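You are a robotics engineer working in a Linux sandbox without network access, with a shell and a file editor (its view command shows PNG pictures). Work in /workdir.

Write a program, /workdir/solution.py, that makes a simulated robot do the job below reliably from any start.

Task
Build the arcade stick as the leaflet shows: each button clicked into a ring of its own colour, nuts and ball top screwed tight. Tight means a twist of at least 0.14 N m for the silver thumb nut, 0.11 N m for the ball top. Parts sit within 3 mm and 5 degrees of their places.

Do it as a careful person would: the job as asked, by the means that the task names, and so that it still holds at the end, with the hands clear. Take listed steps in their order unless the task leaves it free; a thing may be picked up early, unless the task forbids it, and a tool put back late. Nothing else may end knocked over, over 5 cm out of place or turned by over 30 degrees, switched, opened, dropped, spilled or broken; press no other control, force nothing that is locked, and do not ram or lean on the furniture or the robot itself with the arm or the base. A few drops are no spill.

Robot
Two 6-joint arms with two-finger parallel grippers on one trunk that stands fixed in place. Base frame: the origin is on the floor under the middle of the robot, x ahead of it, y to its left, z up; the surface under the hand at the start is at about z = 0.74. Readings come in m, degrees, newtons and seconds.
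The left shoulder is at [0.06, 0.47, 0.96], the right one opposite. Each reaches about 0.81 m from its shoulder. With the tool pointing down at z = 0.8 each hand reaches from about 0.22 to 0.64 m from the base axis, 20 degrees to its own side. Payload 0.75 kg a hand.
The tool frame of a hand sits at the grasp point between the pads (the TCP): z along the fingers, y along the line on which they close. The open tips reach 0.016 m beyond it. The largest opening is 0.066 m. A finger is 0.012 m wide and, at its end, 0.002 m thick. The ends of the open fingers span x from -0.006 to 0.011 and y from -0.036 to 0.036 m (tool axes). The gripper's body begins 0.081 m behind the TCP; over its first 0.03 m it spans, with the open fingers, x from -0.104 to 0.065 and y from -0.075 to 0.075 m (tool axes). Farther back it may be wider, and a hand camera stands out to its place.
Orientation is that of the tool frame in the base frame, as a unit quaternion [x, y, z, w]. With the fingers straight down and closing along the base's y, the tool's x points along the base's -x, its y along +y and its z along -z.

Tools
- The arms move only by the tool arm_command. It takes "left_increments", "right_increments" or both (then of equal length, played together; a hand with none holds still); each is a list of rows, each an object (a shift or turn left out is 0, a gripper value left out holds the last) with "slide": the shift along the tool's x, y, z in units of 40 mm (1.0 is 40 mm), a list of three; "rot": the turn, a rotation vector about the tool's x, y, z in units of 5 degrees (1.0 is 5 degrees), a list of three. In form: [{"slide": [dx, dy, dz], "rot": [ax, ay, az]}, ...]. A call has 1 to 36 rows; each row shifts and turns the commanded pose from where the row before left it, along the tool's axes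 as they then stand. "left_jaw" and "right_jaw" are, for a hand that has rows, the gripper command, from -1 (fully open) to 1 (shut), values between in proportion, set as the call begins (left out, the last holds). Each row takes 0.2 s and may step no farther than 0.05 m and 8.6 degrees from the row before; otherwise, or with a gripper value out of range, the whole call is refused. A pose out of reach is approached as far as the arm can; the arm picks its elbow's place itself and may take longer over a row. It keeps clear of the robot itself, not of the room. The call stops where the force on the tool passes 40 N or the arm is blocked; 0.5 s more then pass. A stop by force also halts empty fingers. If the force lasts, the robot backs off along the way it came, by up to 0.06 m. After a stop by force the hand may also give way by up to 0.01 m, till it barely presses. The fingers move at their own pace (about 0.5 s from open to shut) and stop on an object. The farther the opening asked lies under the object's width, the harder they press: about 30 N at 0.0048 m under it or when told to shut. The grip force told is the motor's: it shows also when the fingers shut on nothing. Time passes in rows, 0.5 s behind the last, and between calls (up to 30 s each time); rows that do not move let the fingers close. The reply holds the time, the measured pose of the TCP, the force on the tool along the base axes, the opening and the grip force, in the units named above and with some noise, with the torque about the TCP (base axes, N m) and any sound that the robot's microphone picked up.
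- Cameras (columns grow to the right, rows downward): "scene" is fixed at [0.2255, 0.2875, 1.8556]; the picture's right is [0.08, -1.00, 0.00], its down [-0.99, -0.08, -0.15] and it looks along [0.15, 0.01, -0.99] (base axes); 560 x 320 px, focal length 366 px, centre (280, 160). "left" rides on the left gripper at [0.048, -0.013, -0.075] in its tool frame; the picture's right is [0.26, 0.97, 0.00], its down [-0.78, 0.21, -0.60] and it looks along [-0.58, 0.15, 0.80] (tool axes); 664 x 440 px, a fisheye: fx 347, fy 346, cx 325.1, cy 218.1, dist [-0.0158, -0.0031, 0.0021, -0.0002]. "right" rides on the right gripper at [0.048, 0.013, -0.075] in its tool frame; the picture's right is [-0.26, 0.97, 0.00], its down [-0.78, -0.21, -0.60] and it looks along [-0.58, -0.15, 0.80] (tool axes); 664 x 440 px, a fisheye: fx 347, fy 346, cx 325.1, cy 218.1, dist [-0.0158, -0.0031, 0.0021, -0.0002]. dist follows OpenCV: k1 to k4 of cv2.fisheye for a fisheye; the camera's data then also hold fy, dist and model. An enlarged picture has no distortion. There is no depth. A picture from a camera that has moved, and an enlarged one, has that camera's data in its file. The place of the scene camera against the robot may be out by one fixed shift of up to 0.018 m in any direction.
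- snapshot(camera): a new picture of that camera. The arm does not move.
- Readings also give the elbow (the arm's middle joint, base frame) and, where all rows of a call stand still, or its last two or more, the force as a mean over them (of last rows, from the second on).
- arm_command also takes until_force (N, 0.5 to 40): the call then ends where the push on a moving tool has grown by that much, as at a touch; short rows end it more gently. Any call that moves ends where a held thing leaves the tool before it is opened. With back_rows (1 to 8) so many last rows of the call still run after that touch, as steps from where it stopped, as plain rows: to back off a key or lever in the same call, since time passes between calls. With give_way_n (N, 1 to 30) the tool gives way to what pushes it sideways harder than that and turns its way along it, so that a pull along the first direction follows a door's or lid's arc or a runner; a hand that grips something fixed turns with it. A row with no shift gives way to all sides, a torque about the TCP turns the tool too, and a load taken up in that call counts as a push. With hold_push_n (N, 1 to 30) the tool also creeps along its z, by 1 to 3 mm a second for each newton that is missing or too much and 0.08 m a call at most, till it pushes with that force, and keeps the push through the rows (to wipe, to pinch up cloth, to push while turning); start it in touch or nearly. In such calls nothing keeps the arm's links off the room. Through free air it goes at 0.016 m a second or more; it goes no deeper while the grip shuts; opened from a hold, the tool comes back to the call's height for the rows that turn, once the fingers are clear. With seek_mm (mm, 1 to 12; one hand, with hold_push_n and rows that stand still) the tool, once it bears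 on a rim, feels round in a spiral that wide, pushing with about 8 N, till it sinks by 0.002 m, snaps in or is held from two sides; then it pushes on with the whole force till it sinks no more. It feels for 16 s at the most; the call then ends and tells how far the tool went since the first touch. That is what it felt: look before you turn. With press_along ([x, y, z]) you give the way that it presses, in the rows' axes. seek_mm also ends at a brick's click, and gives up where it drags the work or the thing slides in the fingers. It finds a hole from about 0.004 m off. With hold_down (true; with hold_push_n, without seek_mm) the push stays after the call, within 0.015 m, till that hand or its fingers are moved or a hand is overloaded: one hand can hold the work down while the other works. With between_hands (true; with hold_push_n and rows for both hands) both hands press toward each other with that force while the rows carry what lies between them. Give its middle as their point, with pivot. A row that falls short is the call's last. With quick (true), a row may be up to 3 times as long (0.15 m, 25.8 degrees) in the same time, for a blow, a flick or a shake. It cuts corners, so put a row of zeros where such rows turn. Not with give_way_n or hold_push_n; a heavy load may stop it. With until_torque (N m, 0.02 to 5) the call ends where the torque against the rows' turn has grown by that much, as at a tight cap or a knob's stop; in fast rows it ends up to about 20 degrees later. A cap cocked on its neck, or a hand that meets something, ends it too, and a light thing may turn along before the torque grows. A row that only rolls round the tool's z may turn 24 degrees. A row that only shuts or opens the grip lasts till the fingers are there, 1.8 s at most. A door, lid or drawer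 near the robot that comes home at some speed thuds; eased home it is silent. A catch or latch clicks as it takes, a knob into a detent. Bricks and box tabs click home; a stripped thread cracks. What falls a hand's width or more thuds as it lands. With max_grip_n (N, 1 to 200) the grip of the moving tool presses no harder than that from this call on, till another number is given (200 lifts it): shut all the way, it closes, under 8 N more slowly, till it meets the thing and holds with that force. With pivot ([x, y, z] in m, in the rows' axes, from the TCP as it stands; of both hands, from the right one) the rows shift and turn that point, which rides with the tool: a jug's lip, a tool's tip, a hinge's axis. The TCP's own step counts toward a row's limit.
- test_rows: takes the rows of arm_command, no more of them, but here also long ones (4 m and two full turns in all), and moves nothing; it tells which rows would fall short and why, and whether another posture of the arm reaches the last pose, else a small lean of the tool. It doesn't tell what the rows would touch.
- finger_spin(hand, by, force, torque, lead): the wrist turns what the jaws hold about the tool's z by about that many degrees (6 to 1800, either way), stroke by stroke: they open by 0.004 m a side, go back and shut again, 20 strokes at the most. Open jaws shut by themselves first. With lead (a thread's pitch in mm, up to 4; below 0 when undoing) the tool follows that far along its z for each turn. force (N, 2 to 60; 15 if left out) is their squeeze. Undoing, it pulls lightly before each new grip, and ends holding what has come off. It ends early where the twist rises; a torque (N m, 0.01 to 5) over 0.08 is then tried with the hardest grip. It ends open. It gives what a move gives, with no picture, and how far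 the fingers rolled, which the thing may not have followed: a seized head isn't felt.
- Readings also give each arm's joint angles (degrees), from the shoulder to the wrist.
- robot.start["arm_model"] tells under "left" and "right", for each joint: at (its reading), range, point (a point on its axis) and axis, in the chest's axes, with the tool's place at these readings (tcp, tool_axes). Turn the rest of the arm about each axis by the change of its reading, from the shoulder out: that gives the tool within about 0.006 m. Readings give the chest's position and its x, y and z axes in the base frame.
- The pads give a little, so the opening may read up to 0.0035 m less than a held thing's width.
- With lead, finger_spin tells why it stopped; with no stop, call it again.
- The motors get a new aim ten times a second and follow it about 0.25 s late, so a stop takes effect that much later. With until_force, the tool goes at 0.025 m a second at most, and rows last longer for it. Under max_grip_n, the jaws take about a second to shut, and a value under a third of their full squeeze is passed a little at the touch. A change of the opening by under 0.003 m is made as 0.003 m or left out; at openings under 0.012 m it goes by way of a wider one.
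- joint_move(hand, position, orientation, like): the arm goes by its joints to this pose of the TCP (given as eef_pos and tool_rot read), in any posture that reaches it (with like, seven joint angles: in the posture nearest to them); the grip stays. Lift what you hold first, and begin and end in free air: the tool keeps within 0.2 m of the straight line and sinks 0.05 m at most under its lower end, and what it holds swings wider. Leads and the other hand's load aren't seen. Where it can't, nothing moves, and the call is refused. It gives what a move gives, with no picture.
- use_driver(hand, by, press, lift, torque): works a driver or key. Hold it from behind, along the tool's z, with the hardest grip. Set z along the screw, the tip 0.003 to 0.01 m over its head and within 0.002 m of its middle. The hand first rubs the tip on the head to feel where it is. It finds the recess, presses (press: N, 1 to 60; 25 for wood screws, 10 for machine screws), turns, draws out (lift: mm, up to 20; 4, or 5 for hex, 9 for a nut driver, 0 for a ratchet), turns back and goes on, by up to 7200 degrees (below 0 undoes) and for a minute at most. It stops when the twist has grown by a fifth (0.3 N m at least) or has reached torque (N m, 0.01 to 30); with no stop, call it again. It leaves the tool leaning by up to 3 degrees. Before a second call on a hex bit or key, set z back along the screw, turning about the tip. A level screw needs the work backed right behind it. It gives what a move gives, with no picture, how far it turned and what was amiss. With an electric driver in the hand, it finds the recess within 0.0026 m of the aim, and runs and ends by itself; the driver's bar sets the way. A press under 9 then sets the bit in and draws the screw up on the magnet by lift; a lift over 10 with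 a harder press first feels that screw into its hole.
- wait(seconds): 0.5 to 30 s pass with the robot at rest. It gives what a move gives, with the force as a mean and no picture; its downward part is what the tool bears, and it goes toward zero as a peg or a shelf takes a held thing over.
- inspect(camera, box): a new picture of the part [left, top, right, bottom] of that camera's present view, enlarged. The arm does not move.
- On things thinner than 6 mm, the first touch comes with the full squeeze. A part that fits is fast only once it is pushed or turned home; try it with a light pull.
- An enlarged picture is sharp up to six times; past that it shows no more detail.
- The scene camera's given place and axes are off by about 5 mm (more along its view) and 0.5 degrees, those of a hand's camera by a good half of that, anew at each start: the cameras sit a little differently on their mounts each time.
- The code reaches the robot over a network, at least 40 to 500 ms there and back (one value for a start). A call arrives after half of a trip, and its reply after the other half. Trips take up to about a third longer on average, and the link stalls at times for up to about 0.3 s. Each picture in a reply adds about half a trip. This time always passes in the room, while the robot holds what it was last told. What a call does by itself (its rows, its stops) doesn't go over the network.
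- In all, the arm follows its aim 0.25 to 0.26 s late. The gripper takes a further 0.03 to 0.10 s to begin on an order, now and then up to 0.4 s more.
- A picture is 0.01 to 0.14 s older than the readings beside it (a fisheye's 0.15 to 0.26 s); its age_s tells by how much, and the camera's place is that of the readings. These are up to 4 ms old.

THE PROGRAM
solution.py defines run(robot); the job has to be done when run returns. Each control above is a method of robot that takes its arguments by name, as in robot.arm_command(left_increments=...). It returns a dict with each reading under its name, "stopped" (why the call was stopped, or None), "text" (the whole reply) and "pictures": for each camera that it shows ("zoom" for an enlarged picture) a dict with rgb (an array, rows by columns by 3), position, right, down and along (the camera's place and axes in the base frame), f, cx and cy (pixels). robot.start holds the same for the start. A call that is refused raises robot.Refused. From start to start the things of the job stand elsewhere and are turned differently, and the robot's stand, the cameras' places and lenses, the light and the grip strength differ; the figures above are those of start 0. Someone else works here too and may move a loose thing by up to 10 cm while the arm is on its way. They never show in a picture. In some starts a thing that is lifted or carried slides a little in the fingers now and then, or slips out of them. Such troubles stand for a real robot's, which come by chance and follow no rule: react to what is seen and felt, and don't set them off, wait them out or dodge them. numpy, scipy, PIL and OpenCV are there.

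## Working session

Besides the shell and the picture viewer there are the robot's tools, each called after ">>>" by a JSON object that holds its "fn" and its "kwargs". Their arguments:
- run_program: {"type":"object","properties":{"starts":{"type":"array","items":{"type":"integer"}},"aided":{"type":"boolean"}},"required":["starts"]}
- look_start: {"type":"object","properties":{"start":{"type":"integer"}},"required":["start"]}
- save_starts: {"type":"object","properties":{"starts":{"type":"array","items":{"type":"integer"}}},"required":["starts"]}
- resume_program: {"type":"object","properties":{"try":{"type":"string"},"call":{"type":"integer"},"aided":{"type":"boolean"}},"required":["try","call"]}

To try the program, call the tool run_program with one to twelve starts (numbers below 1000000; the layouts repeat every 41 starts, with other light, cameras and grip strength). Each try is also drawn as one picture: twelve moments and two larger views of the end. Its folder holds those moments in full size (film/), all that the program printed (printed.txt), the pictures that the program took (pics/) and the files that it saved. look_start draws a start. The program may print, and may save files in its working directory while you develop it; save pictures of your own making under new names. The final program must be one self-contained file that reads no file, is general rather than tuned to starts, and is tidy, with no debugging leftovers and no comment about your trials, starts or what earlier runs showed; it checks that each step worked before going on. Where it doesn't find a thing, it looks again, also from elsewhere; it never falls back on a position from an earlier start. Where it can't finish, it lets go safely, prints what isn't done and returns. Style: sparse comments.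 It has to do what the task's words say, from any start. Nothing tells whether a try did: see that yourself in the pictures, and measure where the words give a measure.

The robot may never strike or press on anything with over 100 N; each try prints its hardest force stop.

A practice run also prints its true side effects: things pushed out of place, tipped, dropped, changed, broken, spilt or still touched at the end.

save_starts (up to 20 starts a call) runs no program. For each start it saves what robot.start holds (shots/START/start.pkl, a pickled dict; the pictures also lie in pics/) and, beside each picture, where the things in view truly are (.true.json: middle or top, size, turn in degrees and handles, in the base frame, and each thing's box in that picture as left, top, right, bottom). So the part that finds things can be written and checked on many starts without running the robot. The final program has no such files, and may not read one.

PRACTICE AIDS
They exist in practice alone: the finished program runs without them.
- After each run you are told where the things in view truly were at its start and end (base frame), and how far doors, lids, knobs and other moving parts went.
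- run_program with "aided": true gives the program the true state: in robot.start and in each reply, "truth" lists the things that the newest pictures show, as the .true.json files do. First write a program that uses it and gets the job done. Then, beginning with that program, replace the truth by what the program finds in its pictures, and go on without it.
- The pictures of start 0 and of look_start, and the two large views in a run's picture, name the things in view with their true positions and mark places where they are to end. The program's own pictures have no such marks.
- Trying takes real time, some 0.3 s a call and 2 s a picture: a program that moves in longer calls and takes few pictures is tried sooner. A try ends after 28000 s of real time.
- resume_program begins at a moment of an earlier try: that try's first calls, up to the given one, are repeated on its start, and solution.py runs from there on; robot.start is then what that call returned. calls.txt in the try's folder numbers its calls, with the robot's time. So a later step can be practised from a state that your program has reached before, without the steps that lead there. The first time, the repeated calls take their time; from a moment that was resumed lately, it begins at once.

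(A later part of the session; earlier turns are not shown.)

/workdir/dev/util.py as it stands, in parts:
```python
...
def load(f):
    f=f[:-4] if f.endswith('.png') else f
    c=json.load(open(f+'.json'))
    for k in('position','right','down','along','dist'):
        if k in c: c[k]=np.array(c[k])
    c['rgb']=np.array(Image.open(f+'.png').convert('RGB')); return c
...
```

```bash
cd /workdir; cat src/e_arm.py src/f_bench.py; cat dev/logged.py dev/build.sh dev/t_survey.py
```

```text
# ---------------------------------------------------------------- the arms

class Trouble(Exception):
    """A step that did not work out."""


class Arm:
    """Moves one arm in true coordinates, making up for the droop and the friction of its joints."""

    DROOP = np.array([0, 0.17, 0.13, 0.1, 0.3, 0]) * DEG
    FRICTION = np.array([0.16, 0.58, 0.45, 0.13, 0.15, 0.18]) * DEG
    OPEN = 0.066

    def __init__(self, robot, hand):
        self.robot, self.hand = robot, hand
        self.chain = Chain(robot.start, hand)
        self.lens = robot.start["pictures"][hand]
        self.geometry = Geometry(self.chain, inv(tool_frame(robot.start, hand)) @ camera_frame(self.lens))
        self.slack, self.load, self.mount_known = np.zeros(6), 0.0, False
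        self.note(robot.start)

    def note(self, reply):
        self.reply, self.stopped = reply, reply.get("stopped")
        self.q = self.chain.inverse(tool_frame(reply, self.hand))
        self.width = reply[self.hand + "_gripper_width"]
        self.force = np.array(reply.get(self.hand + "_mean force", reply[self.hand + "_wrist_force"]))

    @property
    def T(self):
        return self.geometry.tool(self.q, self.load)

    def joints(self, T):
        q = self.geometry.joints(T, self.load)
        if q is None:
            raise Trouble("a pose is out of reach")
        return q

    def aim(self, q, slack):
        return self.chain.forward(q - self.DROOP * self.chain.gravity(q, self.load) + self.FRICTION * slack)

    def send(self, rows, opening=None, **options):
        if opening is not None:
            options[self.hand + "_jaw"] = float(np.clip(1 - 2 * opening / self.OPEN, -1, 1))
        for first in range(0, len(rows), 36):
            self.note(self.robot.arm_command(**{self.hand + "_increments": rows[first:first + 36]}, **options))
            if self.stopped:
                self.slack = np.zeros(6)
                return False
        return True

    def follow(self, way, rest=0, **options):
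        """Sends one row for each of the joint readings on the way; False if the call was stopped."""
        rows, q, aim = [], self.q, self.aim(self.q, self.slack)
        limit = 2.9 if options.get("quick") else 0.97
        for target in way:
            self.slack = np.clip(self.slack + (target - q) / (0.02 * DEG), -1, 1)
            q, goal = target, self.aim(target, self.slack)
            step = gap(goal, aim)
            parts = int(max(norm(step[:3]) / 0.05, norm(step[3:]) / (8.6 * DEG)) / limit) + 1
            for _ in range(parts):
                R, aim = aim[:3, :3], nudged(aim, step / parts)
                rows.append({"slide": (step[:3] @ R / parts / 0.04).tolist(),
                             "rot": (step[3:] @ R / parts / (5 * DEG)).tolist()})
        return self.send(rows + [{"slide": [0, 0, 0]}] * rest, **options)

    def way(self, poses, stride=0.04, turn=8 * DEG):
        way, q = [], self.q
        for T in poses:
            goal = self.joints(T)
            step = gap(self.chain.forward(goal), self.chain.forward(q))
            size = max(norm(step[:3]) / stride, norm(step[3:]) / turn, abs(goal[5] - q[5]) / turn)
            shares = np.r_[0.5, np.ones(int(size)), 0.5].cumsum() if size > 0.5 else np.ones(1)
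            way += self.chain.between(q, goal, shares / shares[-1])
            q = goal
        return way

    def picture(self, point=None, size=0.0):
        """A view from the hand's camera: all of it, or an enlarged square round a point."""
        if point is None:
            picture = self.robot.snapshot(camera=self.hand)["pictures"][self.hand]
        else:
            box = View(self.lens, self.T @ self.geometry.mount).box_round(point, size)
            picture = self.robot.inspect(camera=self.hand, box=box)["pictures"]["zoom"]
        geometry = self.geometry
        if not self.mount_known:
            geometry.given_mount, self.mount_known = inv(tool_frame(self.reply, self.hand)) @ camera_frame(picture), True
            geometry.set(geometry.errors)
        q = self.chain.inverse(camera_frame(picture) @ inv(geometry.given_mount))
        self.slack, self.q = np.clip(self.slack - (q - self.q) / self.FRICTION, -1, 1), q
        view = View(picture, self.T @ geometry.mount, [(fingers(self.width, 0.7), self.T)])
        view.q = q
        return view


# ---------------------------------------------------------------- the bench

ANYWHERE = spread(0.02, 0.02, 0.015, 4 * DEG, 4 * DEG, 6 * DEG)


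class Bench:
    """Both arms, their calibration and what is known about the place."""

    def __init__(self, robot):
        self.arms = [Arm(robot, hand) for hand in HANDS]
        self.calibration = Calibration(arm.geometry for arm in self.arms)
        self.case = self.panel = None
        self.mat = min(robot.start[hand + "_eef_pos"][2] for hand in HANDS) * 0 + 0.748
        self.views = []

    def room_for(self, T):
        """How far the hand's body keeps from the bench's ends and from the leaflet behind the case."""
        body = apply(T, HAND_BODY)
        if self.case is None:
            return 1.0
        local = apply(inv(self.case.T), body)
        behind = 0.235 + 0.5 * local[:, 2] - local[:, 0]
        return min((0.6 - local[:, 1]).min(), behind[local[:, 1] < 0.2].min(initial=1), local[:, 2].min() - 0.02)

    def viewpoint(self, arm, point, distance, heading=None):
        """A pose from which the hand's camera looks down on a point, past the fingers."""
        sight = unit([-0.33, -0.09 * arm.chain.side, 0.94])
        outward = unit((point - arm.chain.shoulder) * [1, 1, 0])
        best = None
        for lean in np.arange(0, 61, 10) * DEG:
            along = np.sin(lean) * outward - np.cos(lean) * UP
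            eye = point - along * distance / np.cos(lean) ** 0.7
            for turn in np.arange(-180, 180, 15) * DEG:
                R = swing(-UP, along) @ rot_z(turn) @ swing(DOWN @ sight, -UP) @ DOWN
                T = frame(eye - R @ arm.geometry.mount[:3, 3], R)
                q = arm.geometry.joints(T, spare=0.015)
                if q is not None and self.room_for(T) > 0.03 and abs(q[3]) < 70 * DEG:
                    cost = 4 * lean + (np.abs(q - arm.q).max() if heading is None else abs(wrap(turn - heading)))
                    if best is None or cost < best[0]:
                        best = cost, T
        if best is None:
            raise Trouble("no view of a place")
        return best[1]

    def seek(self, view, shape, guess, span, turns=(0,), grain=0.002):
        """The best fit of a shape within `span` of a guess."""
        extent = np.abs(shape.samples[:, :2]).max()
        plan = Plan(view, guess[:3, 3] + UP * shape.samples[:, 2].mean(), span + 1.3 * extent, grain)
        poses = [frame(guess[:3, 3], rot_z(turn) @ guess[:3, :3]) for turn in turns]
        fits = [fit_shape(view, shape, T, ANYWHERE, 3 * grain) for T in plan.best_places(shape, poses, span)]
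        return max(fits, key=lambda fit: fit.score * np.sqrt(fit.count), default=Fit(guess))

    def sight(self, arm, view, landmark, shape):
        """Fits a landmark in a view and improves the calibration with it."""
        doubt = self.calibration.doubt(arm.geometry, view.q, landmark.T[:3, 3], landmark)
        span = 3 * np.sqrt(np.trace(doubt[:3, :3])) + 0.2 * np.sqrt(doubt[5, 5])
        if len(visible_edges(view, shape, landmark.T)[0]) < 60:
            return None
        if span > 0.012:
            fit = self.seek(view, shape, landmark.T, min(span + 0.01, 0.08), np.arange(-9, 10, 3) * DEG)
        else:
            fit = fit_shape(view, shape, landmark.T, 9 * doubt, max(span, 0.003))
        print(arm.hand, 'case' if shape is CASE else 'panel', 'span %.0f' % (span * 1e3), round(fit.score, 2), fit.count, (gap(fit.T, landmark.T) * [1e3, 1e3, 1e3, 57, 57, 57]).round(1))
        if fit.score < 0.45 or fit.count < 60:
            return None
        self.calibration.add(arm.geometry, view, fit, landmark)
        view.T = arm.geometry.tool(view.q) @ arm.geometry.mount
        view.blockers[0] = view.blockers[0][0], arm.geometry.tool(view.q)
        return fit

    def sight_fingers(self, arm, view):
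        blockers, view.blockers = view.blockers, []
        fit = fit_shape(view, fingers(arm.width), arm.T, spread(*[4 * MM] * 3, *[0.3 * DEG] * 3), 0.005)
        print('fingers', round(fit.score, 2), (gap(fit.T, arm.T) * [1e3, 1e3, 1e3, 57, 57, 57]).round(1))
        if fit.score > 0.6:
            self.calibration.add(arm.geometry, view, fit)
        view.T, view.blockers = arm.T @ arm.geometry.mount, blockers


import pickle, time, traceback
np.set_printoptions(precision=4, suppress=True, linewidth=170)
class Logged:
    def __init__(s,robot):
        s.robot=robot; s.start=robot.start; s.Refused=robot.Refused; s.log=[]; s.extra={}
    def __getattr__(s,name):
        def call(**k):
            r=getattr(s.robot,name)(**k)
            s.log.append((name,k,{a:b for a,b in r.items() if a not in('pictures','text')},{c:{a:b for a,b in p.items() if a!='rgb'} for c,p in r.get('pictures',{}).items()}))
            s.text=r['text']
            return r
        return call
    def save(s):
        pickle.dump(s.log,open('log.pkl','wb')); pickle.dump(s.extra,open('extra.pkl','wb')); pickle.dump(s.start,open('start.pkl','wb'))
def run(robot):
    import sys
    r=Logged(robot); t=time.time(); out=sys.stdout; sys.stdout=open('log.txt','w',buffering=1); r.say=lambda *a:print(*a,file=out)
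    globals()['LOG']=r
    try: test(r)
    except Exception: print(traceback.format_exc()); r.say(traceback.format_exc()[-400:])
    finally: sys.stdout=out; r.save(); print('real %.0f s'%(time.time()-t))
#!/bin/bash
# build.sh [test file]: concatenates src (and a dev test) into solution.py
cd /workdir; cat src/[a-y]_*.py > solution.py
if [ -n "$1" ]; then cat dev/logged.py "$1" >> solution.py; else cat src/z_*.py >> solution.py; fi
python3 -m py_compile solution.py && wc -l solution.py
def test(robot):
    b=Bench(robot); L,R=b.arms; st=robot.start
    def go(a,T): a.follow(a.way([T],0.06,16*DEG),1,quick=True)
    PP=np.array([t['centre'] for t in st['truth'] if t['name']=='button panel'][0]); PC=PP+[.037,-.301,0]; PC[2]=.748
    go(R,frame([0.27,-0.36,1.0],DOWN))
    go(L,b.viewpoint(L,np.array([0.43,0.36,0.748]),0.42,0)); L.picture()
    b.case=Landmark(frame(PC+[.005,.005,0]),spread(.03,.03,.003,1e-3,1e-3,.1)); b.panel=Landmark(frame(PP+[-.005,.005,-.002]),spread(.03,.03,.005,1e-3,1e-3,.1))
    def look(a,dx,dy,d,h):
        go(a,b.viewpoint(a,PC+[dx,dy,0],d,h*DEG)); v=a.picture(); b.sight_fingers(a,v); b.sight(a,v,b.panel,PANEL); b.sight(a,v,b.case,CASE)
    for x in((-0.04,0.28,.3,70),(0.15,0.3,.3,0),(0.12,0.0,.3,-60),(-0.08,0.0,.3,-140)): look(L,*x)
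    go(L,frame([0.27,0.45,1.0],DOWN))
    for x in((0,-0.05,.3,0),(0,-0.1,.3,90),(0.1,-0.25,.3,150),(-0.1,-0.25,.3,60),(-0.1,-0.42,.3,0),(0.1,-0.42,.3,-70)): look(R,*x)
    go(R,frame([0.22,-0.4,1.0],DOWN))
    robot.snapshot(camera='scene')
    robot.extra.update(err=[a.geometry.errors for a in b.arms],case=b.case.T,panel=b.panel.T,PP=PP)
    print((gap(b.case.T,frame(PC))*[1e3,1e3,1e3,57,57,57]).round(1),(gap(b.panel.T,frame(PP-[0,0,.002]))*[1e3,1e3,1e3,57,57,57]).round(1))
```

```bash
cd /workdir; cat dev/core.py dev/mock.py dev/ba4.py dev/mont.py; ls runs/011_start8 runs/011_start8/pics; ls start0 start0/*; cat start0/pics/000_scene.json | head -30
```

```text
import glob as _g
for _f in sorted(_g.glob('/workdir/src/[a-y]_*.py')):
    exec(compile(open(_f).read(),_f,'exec'))
import sys; sys.path.insert(0,'/workdir/dev')
from util import *
from mont import mont
def camT(c): return frame(c['position'],Rotation.from_matrix(np.c_[c['right'],c['down'],c['along']]).as_matrix())
def draw(view,items,k=1,gamma=0.7):
    im=(255*(view.rgb/255.)**gamma).astype('u1'); im=cv2.resize(im,None,fx=k,fy=k,interpolation=cv2.INTER_CUBIC)
    for i,(sh,T) in enumerate(items):
        _,uv,_,_=visible_edges(view,sh,T)
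        for u in uv: cv2.circle(im,tuple(np.round(((u+0.5)*k-0.5)*16).astype(int)),14,[(255,0,255),(0,255,255),(255,255,0)][i%3],-1,cv2.LINE_AA,4)
    return im
def shots(run):
    """(file, hand, picture, last readings) for each picture of an old-style log"""
    L=pickle.load(open(f'/workdir/runs/{run}/log.pkl','rb'))
    F=[f for f in sorted(glob.glob(f'/workdir/runs/{run}/pics/*.png')) if '/000_' not in f]; out=[]
    for n,k,r,p in L:
        if 'left_eef_pos' in r: last=r
        if n in('inspect','snapshot'): f=F[len(out)]; out.append((f,k['camera'],load(f),last))
    return out
def toolT(r,h): return frame(r[h+'_eef_pos'],Rotation.from_quat(r[h+'_tool_rot']).as_matrix())
U=np.array([1e3,1e3,1e3,57.296,57.296,57.296])
class Replay:
    """Arms for a logged run; view(i) gives picture i under the present calibration."""
    def __init__(s,run):
        s.S=shots(run); f=f'/workdir/runs/{run}/start.pkl'
        import os
        s.start=pickle.load(open(f if os.path.exists(f) else f'/workdir/shots/{run.split("start")[1]}/start.pkl','rb'))
        s.arms={h:Arm(s,h) for h in HANDS}; s.cal=Calibration([a.geometry for a in s.arms.values()])
    def snapshot(s,camera): return {'pictures':{camera:s.pic}}
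    def view(s,i):
        f,h,s.pic,r=s.S[i]; a=s.arms[h]; a.note(r); v=a.picture(); v.arm=a; v.file=f; return v
def tri(obs):
    A=np.zeros((3,3)); b=np.zeros(3)
    for v,uv in obs: d=v.rays(np.array(uv,float)-0.5); P=np.eye(3)-np.outer(d,d); A+=P; b+=P@v.eye
    X=np.linalg.solve(A,b); return X,max(norm(np.cross(X-v.eye,v.rays(np.array(uv,float)-0.5))) for v,uv in obs)*1e3
"""Kinematic stand-in for the robot, to catch slips in the code before a real try."""
import sys,pickle,runpy,numpy as np,os
from scipy.spatial.transform import Rotation
G=runpy.run_path('/workdir/solution.py'); globals().update({k:G[k] for k in('frame','rot','DEG','tool_frame','camera_frame','inv','HANDS')})
class Mock:
    Refused=RuntimeError
    def __init__(s,n):
        s.start=pickle.load(open(f'/workdir/runs/008_start{n}/start.pkl','rb')); s.T={h:tool_frame(s.start,h) for h in HANDS}; s.M={h:inv(s.T[h])@camera_frame(s.start['pictures'][h]) for h in HANDS}; s.t=0
    def reply(s):
        r={k:v for k,v in s.start.items() if k!='pictures'}; r.update(stopped=None,text='',time=s.t)
        for h in HANDS: r[h+'_eef_pos']=s.T[h][:3,3].tolist(); r[h+'_tool_rot']=Rotation.from_matrix(s.T[h][:3,:3]).as_quat().tolist()
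        return r
    def arm_command(s,**k):
        for h in HANDS:
            for w in k.get(h+'_increments',[]): s.T[h]=s.T[h]@frame(np.array(w.get('slide',[0,0,0]))*.04,rot(np.array(w.get('rot',[0,0,0]))*5*DEG)); s.t+=.2
        return s.reply()
    def snapshot(s,camera,key=None):
        p=dict(s.start['pictures'][camera])
        if camera in HANDS: C=s.T[camera]@s.M[camera]; p.update(position=C[:3,3],right=C[:3,0],down=C[:3,1],along=C[:3,2])
        return {'pictures':{key or camera:p},'text':''}
    def inspect(s,camera,box): return s.snapshot(camera,'zoom')
    def __getattr__(s,n): return lambda **k: s.reply()
os.chdir('/tmp'); m=Mock(int(sys.argv[1])); G['run'](m); print('rows time',m.t)
from bal import *
R=Replay('006_start0'); R.view(0); R.arms['left'].geometry.set(pickle.load(open('err0.pkl','rb')))
def board(g):
    s=Shape(1).box((-40,40),(-19,19),(0,g['t'])).box((-g['cx'],g['cx']),(-g['cy'],g['cy']),(g['t'],g['h'])).rect((-g['sx'],g['sx']),(-g['sy'],g['sy']),g['h'])
    for a in(-1,1): s.circle(g['hr'],g['t'],(a*g['hx'],0))
    return s
def lever(g): return Shape(1).box((-26,26),(-26,26),(0,g['h'])).cylinder(g['cr'],(g['h'],g['ch'])).cylinder(g['sr'],(g['ch'],g['sh']),rims=(1,)).cylinder(g['tr'],(g['sh'],g['th']),rims=())
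def button(g): return Shape(.7).cylinder(g['br'],(0,g['f0']),rims=(0,)).cylinder(g['fr'],(g['f0'],g['f1'])).cylinder(g['pr'],(g['f1'],g['h']))
def nut(g): return Shape(.5).cylinder(g['br'],(0,g['k0']),rims=(0,)).cylinder(g['kr'],(g['k0'],g['h'])).circle(g['cr'],g['h'])
def washer(g): return Shape(.7).cylinder(g['r'],(0,g['h'])).circle(g['cr'],g['h']).circle(g['pr'],-g['ph']).cylinder(g['pr'],(-g['ph'],0),rims=())
def sleeve(g): return Shape(.5).cylinder(g['r'],(0,g['h'])).circle(g['cr'],g['h']).circle(g['ir'],g['h']-1)
def ball(g): return Shape(.7).ball(g['r'],g['z'])
jobs=[(board,dict(t=2,cx=22,cy=6,h=15,sx=19,sy=2.5,hr=2.5,hx=33),(11,13,15),(.602,.475,.748),154,()),
(lever,dict(h=30,cr=10,ch=42,sr=4.3,sh=83,tr=3,th=92),(17,19),None,0,('th',)),
(button,dict(br=14,f0=20,f1=24,fr=16.5,pr=12,h=29.5),(27,),None,0,('fr',)),
(nut,dict(br=8,k0=3,kr=10.6,h=14,cr=3.8),(29,39),None,0,('h',)),
(washer,dict(r=20,h=3,cr=5.2,pr=11,ph=12),(31,),(.57,.128,.760),0,('r','ph')),
(sleeve,dict(r=7.5,h=29,cr=5.7,ir=4.7),(33,35),(.319,.005,.748),0,('h',)),
(ball,dict(r=17.5,z=16),(37,),None,0,('r','z'))]
ims=[]
mid={17:((1538-1320,232),42),19:((97,560-440),42),27:((648-440,742-440),30),29:((1062-880,736-440),14),39:((1598-1320,615-440),14),37:((1561-1320,1148-880),16),33:((723-440,1214-880),29),35:((1140-880,1064-880),29),31:((192,1142-880),15)}
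for make,g,idx,P,yaw,fixed in jobs:
    V=[R.view(i) for i in idx]; sh=make(g); Ts=[]
    for i,v in zip(idx,V):
        Q=P
        if i in mid: uv,z=mid[i]; Q=v.on_level(np.array(uv)*664/440,.748+z*MM); Q[2]=.760 if make is washer else .748
        yaws=np.arange(0,90,6) if make is lever else [yaw]
        C=Plan(v,np.array(Q)+[0,0,.015],0.07,0.0007).best_places(sh,[frame(Q,rot_z(y*DEG)) for y in yaws],0.012,3) if make in(board,lever) else [frame(Q)]
        t=.003 if v.arm.hand=='left' else .03
        f=max((fit_shape(v,sh,T,spread(.004,.004,.002 if t<.01 else .006,t,t,.1),0.0015) for T in C),key=lambda f:f.score); Ts.append(f.T)
    print(make.__name__,end=' '); g,Ts=bundle(make,g,V,Ts,[14,10,8,6,4,3,3],fixed=fixed,sig=1,psig=[.003,.003,.002,.004,.004,.1]); print('   ',[T[:3,3].round(4) for T in Ts])
    for v,T in list(zip(V,Ts))[-2:]: ims.append(draw(v,[(make(g),T)]))
mont(ims,'../pics/v.png',4,400)
import sys,numpy as np
from PIL import Image, ImageDraw
def mont(files,out,cols=3,size=None,rot=0,gamma=1.0):
    ims=[]
    for f in files:
        im=Image.open(f).convert('RGB') if isinstance(f,str) else Image.fromarray(f)
        if rot: im=im.rotate(rot)
        if gamma!=1: im=Image.fromarray((255*(np.array(im)/255.)**gamma).astype('uint8'))
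        if size:
            k=size/max(im.size); im=im.resize((int(im.size[0]*k),int(im.size[1]*k)),Image.LANCZOS)
        if isinstance(f,str): ImageDraw.Draw(im).text((3,3),f.split('/')[-1][:-4],fill=(255,255,0))
        ims.append(im)
    w=max(i.size[0] for i in ims); h=max(i.size[1] for i in ims)
    M=Image.new('RGB',(w*min(cols,len(ims)),h*((len(ims)+cols-1)//cols)))
    for k,i in enumerate(ims): M.paste(i,(k%cols*w,k//cols*h))
    M.save(out)
if __name__=='__main__':
    import argparse
    a=argparse.ArgumentParser(); a.add_argument('f',nargs='+'); a.add_argument('-o',default='/workdir/pics/v.png'); a.add_argument('-c',type=int,default=3); a.add_argument('-s',type=int); a.add_argument('-r',type=int,default=0); a.add_argument('-g',type=float,default=1)
    a=a.parse_args(); mont(a.f,a.o,a.c,a.s,a.r,a.g)
runs/011_start8:
calls.txt
extra.pkl
film
film.png
log.pkl
pics
printed.txt
solution.py
start.pkl

runs/011_start8/pics:
000_left.json
000_left.png
000_right.json
000_right.png
000_scene.json
000_scene.png
003_left.json
003_left.png
006_left.json
006_left.png
008_left.json
008_left.png
011_left.json
011_left.png
013_left.json
013_left.png
017_right.json
017_right.png
020_right.json
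020_right.png
022_right.json
022_right.png
025_right.json
025_right.png
027_right.json
027_right.png
029_right.json
029_right.png
032_scene.json
032_scene.png
start0:
pics

start0/pics:
000_left.json
000_left.png
000_right.json
000_right.png
000_scene.json
000_scene.png
{"position": [0.2255, 0.2875, 1.8556], "right": [0.0819, -0.9966, 0.0], "down": [-0.9855, -0.081, -0.1494], "along": [0.1489, 0.0122, -0.9888], "f": 366.1, "cx": 280.0, "cy": 160.0, "age_s": 0.046}
```

View /workdir/start0/pics/000_scene.png

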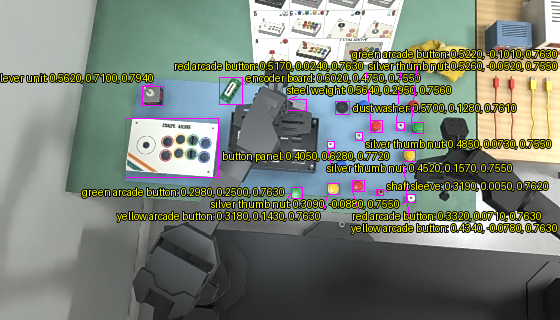

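```bash
cd /workdir; python3 dev/mont.py runs/011_start8/pics/0{03,08,11,20,25,27}_*.png -c 3 -s 560; cat runs/011_start8/calls.txt | head -12; python3 - <<'E'
import pickle
s=pickle.load(open('runs/011_start8/start.pkl','rb'))
for t in s['truth']: print(t)
E
```

```text
1 1.9 s arm_command
2 4.2 s arm_command
3 4.4 s snapshot
4 6.7 s arm_command
5 6.9 s snapshot
6 9.4 s arm_command
7 9.6 s snapshot
8 12.2 s arm_command
9 12.4 s snapshot
10 14.8 s arm_command
11 15.0 s snapshot
12 18.3 s arm_command
{'name': 'steel weight', 'centre': [0.544, 0.086, 0.756], 'size': [0.11, 0.034, 0.016], 'yaw': -141.0, 'tilt': 0, 'foot_top_z': [0.748, 0.764]}
{'name': 'encoder board', 'centre': [0.563, 0.386, 0.755], 'size': [0.08, 0.038, 0.015], 'yaw': 17.0, 'tilt': 0, 'foot_top_z': [0.748, 0.763]}
{'name': 'lever unit', 'centre': [0.493, 0.458, 0.794], 'size': [0.052, 0.052, 0.093], 'yaw': -93.0, 'tilt': 0, 'foot_top_z': [0.748, 0.841]}
{'name': 'button panel', 'centre': [0.355, 0.428, 0.772], 'size': [0.26, 0.16, 0.004], 'yaw': -90.0, 'tilt': 0, 'foot_top_z': [0.77, 0.774]}
{'name': 'dust washer', 'centre': [0.52, -0.072, 0.761], 'size': [0.04, 0.04, 0.003], 'yaw': 90.0, 'tilt': 0, 'foot_top_z': [0.76, 0.763]}
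{'name': 'shaft sleeve', 'centre': [0.42, -0.144, 0.762], 'size': [0.015, 0.015, 0.029], 'yaw': 164.0, 'tilt': 0, 'foot_top_z': [0.748, 0.777]}
{'name': 'silver thumb nut', 'centre': [0.408, -0.036, 0.755], 'size': [0.022, 0.021, 0.014], 'yaw': 2.0, 'tilt': 0, 'foot_top_z': [0.748, 0.762]}
{'name': 'silver thumb nut', 'centre': [0.486, -0.12, 0.755], 'size': [0.022, 0.021, 0.014], 'yaw': -45.0, 'tilt': 0, 'foot_top_z': [0.748, 0.762]}
{'name': 'silver thumb nut', 'centre': [0.541, -0.217, 0.755], 'size': [0.022, 0.021, 0.014], 'yaw': -169.0, 'tilt': 0, 'foot_top_z': [0.748, 0.762]}
{'name': 'silver thumb nut', 'centre': [0.549, -0.141, 0.755], 'size': [0.022, 0.021, 0.014], 'yaw': -27.0, 'tilt': 0, 'foot_top_z': [0.748, 0.762]}
{'name': 'red arcade button', 'centre': [0.349, -0.13, 0.763], 'size': [0.033, 0.033, 0.03], 'yaw': -8.0, 'tilt': 0, 'foot_top_z': [0.748, 0.778]}
{'name': 'red arcade button', 'centre': [0.353, -0.182, 0.763], 'size': [0.033, 0.033, 0.03], 'yaw': -13.0, 'tilt': 0, 'foot_top_z': [0.748, 0.778]}
{'name': 'yellow arcade button', 'centre': [0.272, 0.064, 0.763], 'size': [0.033, 0.033, 0.03], 'yaw': 80.0, 'tilt': 0, 'foot_top_z': [0.748, 0.778]}
{'name': 'yellow arcade button', 'centre': [0.423, -0.229, 0.763], 'size': [0.033, 0.033, 0.03], 'yaw': -157.0, 'tilt': 0, 'foot_top_z': [0.748, 0.778]}
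{'name': 'green arcade button', 'centre': [0.284, -0.254, 0.763], 'size': [0.033, 0.033, 0.03], 'yaw': -156.0, 'tilt': 0, 'foot_top_z': [0.748, 0.778]}
{'name': 'green arcade button', 'centre': [0.528, -0.34, 0.756], 'size': [0.033, 0.033, 0.03], 'yaw': 39.0, 'tilt': 84, 'foot_top_z': [0.735, 0.776]}
```

View /workdir/pics/v.png

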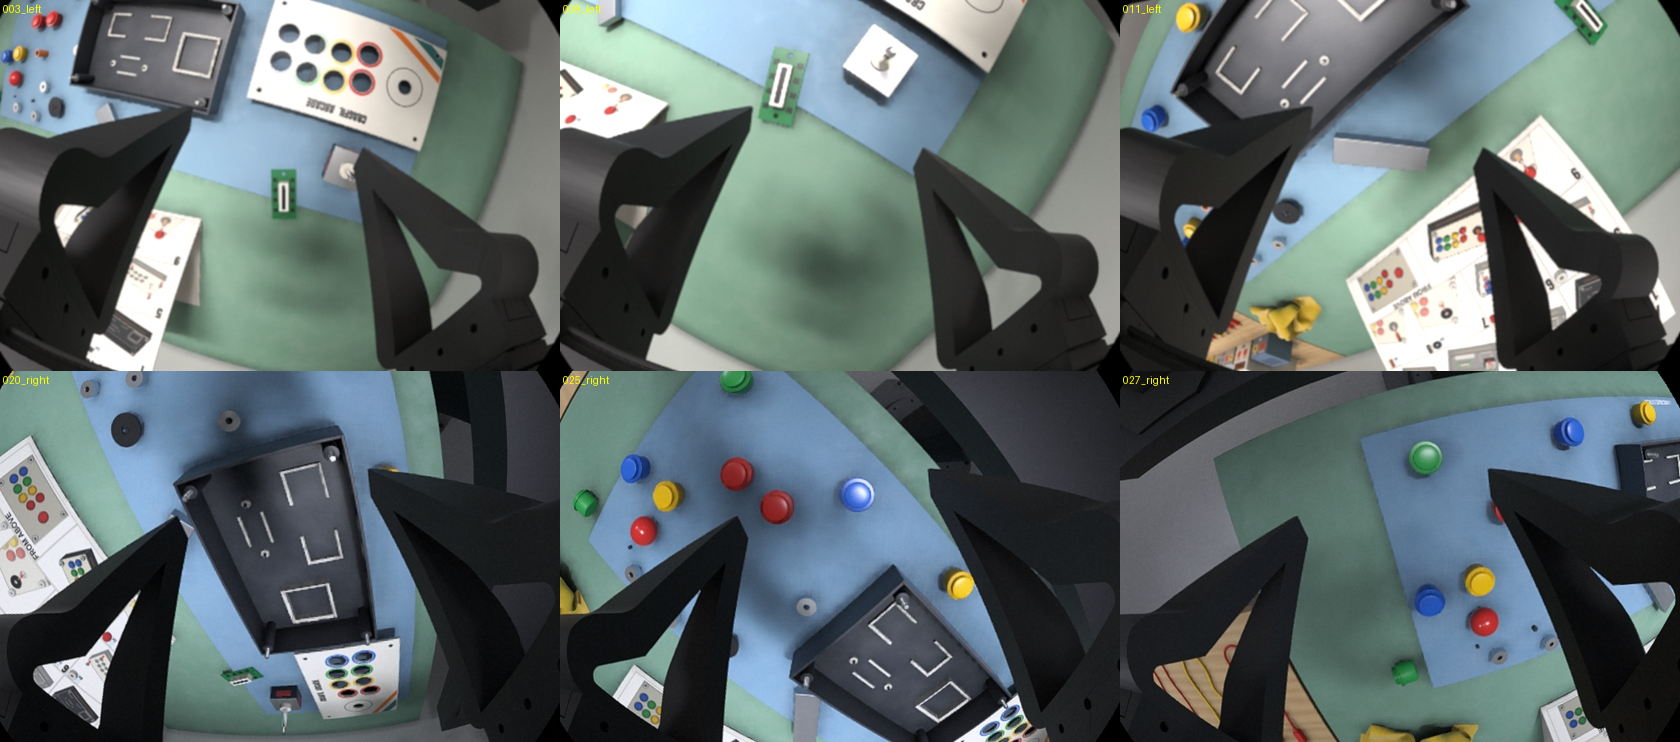

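```bash
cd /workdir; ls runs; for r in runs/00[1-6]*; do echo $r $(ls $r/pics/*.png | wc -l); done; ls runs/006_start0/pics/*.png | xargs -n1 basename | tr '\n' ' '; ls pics
```

```text
002_start1
003_start0
004_start0
005_start0
006_start0
007_start0
007_start3
007_start9
008_start0
008_start4
008_start8
008_start9
009_start0
009_start9
010_start0
011_start1
011_start12
011_start13
011_start14
011_start18
011_start19
011_start2
011_start5
011_start6
011_start8
runs/002_start1 3
runs/003_start0 4
runs/004_start0 11
runs/005_start0 9
runs/006_start0 43
000_left.png 000_right.png 000_scene.png 002_left.png 003_zoom.png 008_left.png 009_zoom.png 014_left.png 015_zoom.png 019_left.png 020_zoom.png 026_left.png 027_zoom.png 031_left.png 032_zoom.png 037_left.png 038_zoom.png 043_left.png 044_zoom.png 049_left.png 050_zoom.png 055_left.png 056_zoom.png 061_left.png 062_zoom.png 067_left.png 068_zoom.png 073_left.png 074_zoom.png 079_left.png 080_zoom.png 084_left.png 085_zoom.png 090_left.png 091_zoom.png 098_right.png 099_zoom.png 104_right.png 105_zoom.png 110_right.png 111_zoom.png 116_right.png 117_zoom.png all0.png
all1.png
v.png
v1.png
v2.png
v3.png
```

```bash
cd /workdir; python3 dev/mont.py runs/004_start0/pics/*zoom.png runs/005_start0/pics/*zoom.png runs/006_start0/pics/{056,062}_zoom.png -c 4 -s 420; ls runs/004_start0/pics/*.png runs/005_start0/pics/*.png | xargs -n1 basename | tr '\n' ' '
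```

```text
000_left.png 000_right.png 000_scene.png 003_scene.png 004_zoom.png 005_zoom.png 006_zoom.png 007_zoom.png 009_left.png 011_left.png 012_zoom.png 000_left.png 000_right.png 000_scene.png 024_left.png 025_zoom.png 028_left.png 029_zoom.png 031_left.png 032_zoom.png 
```

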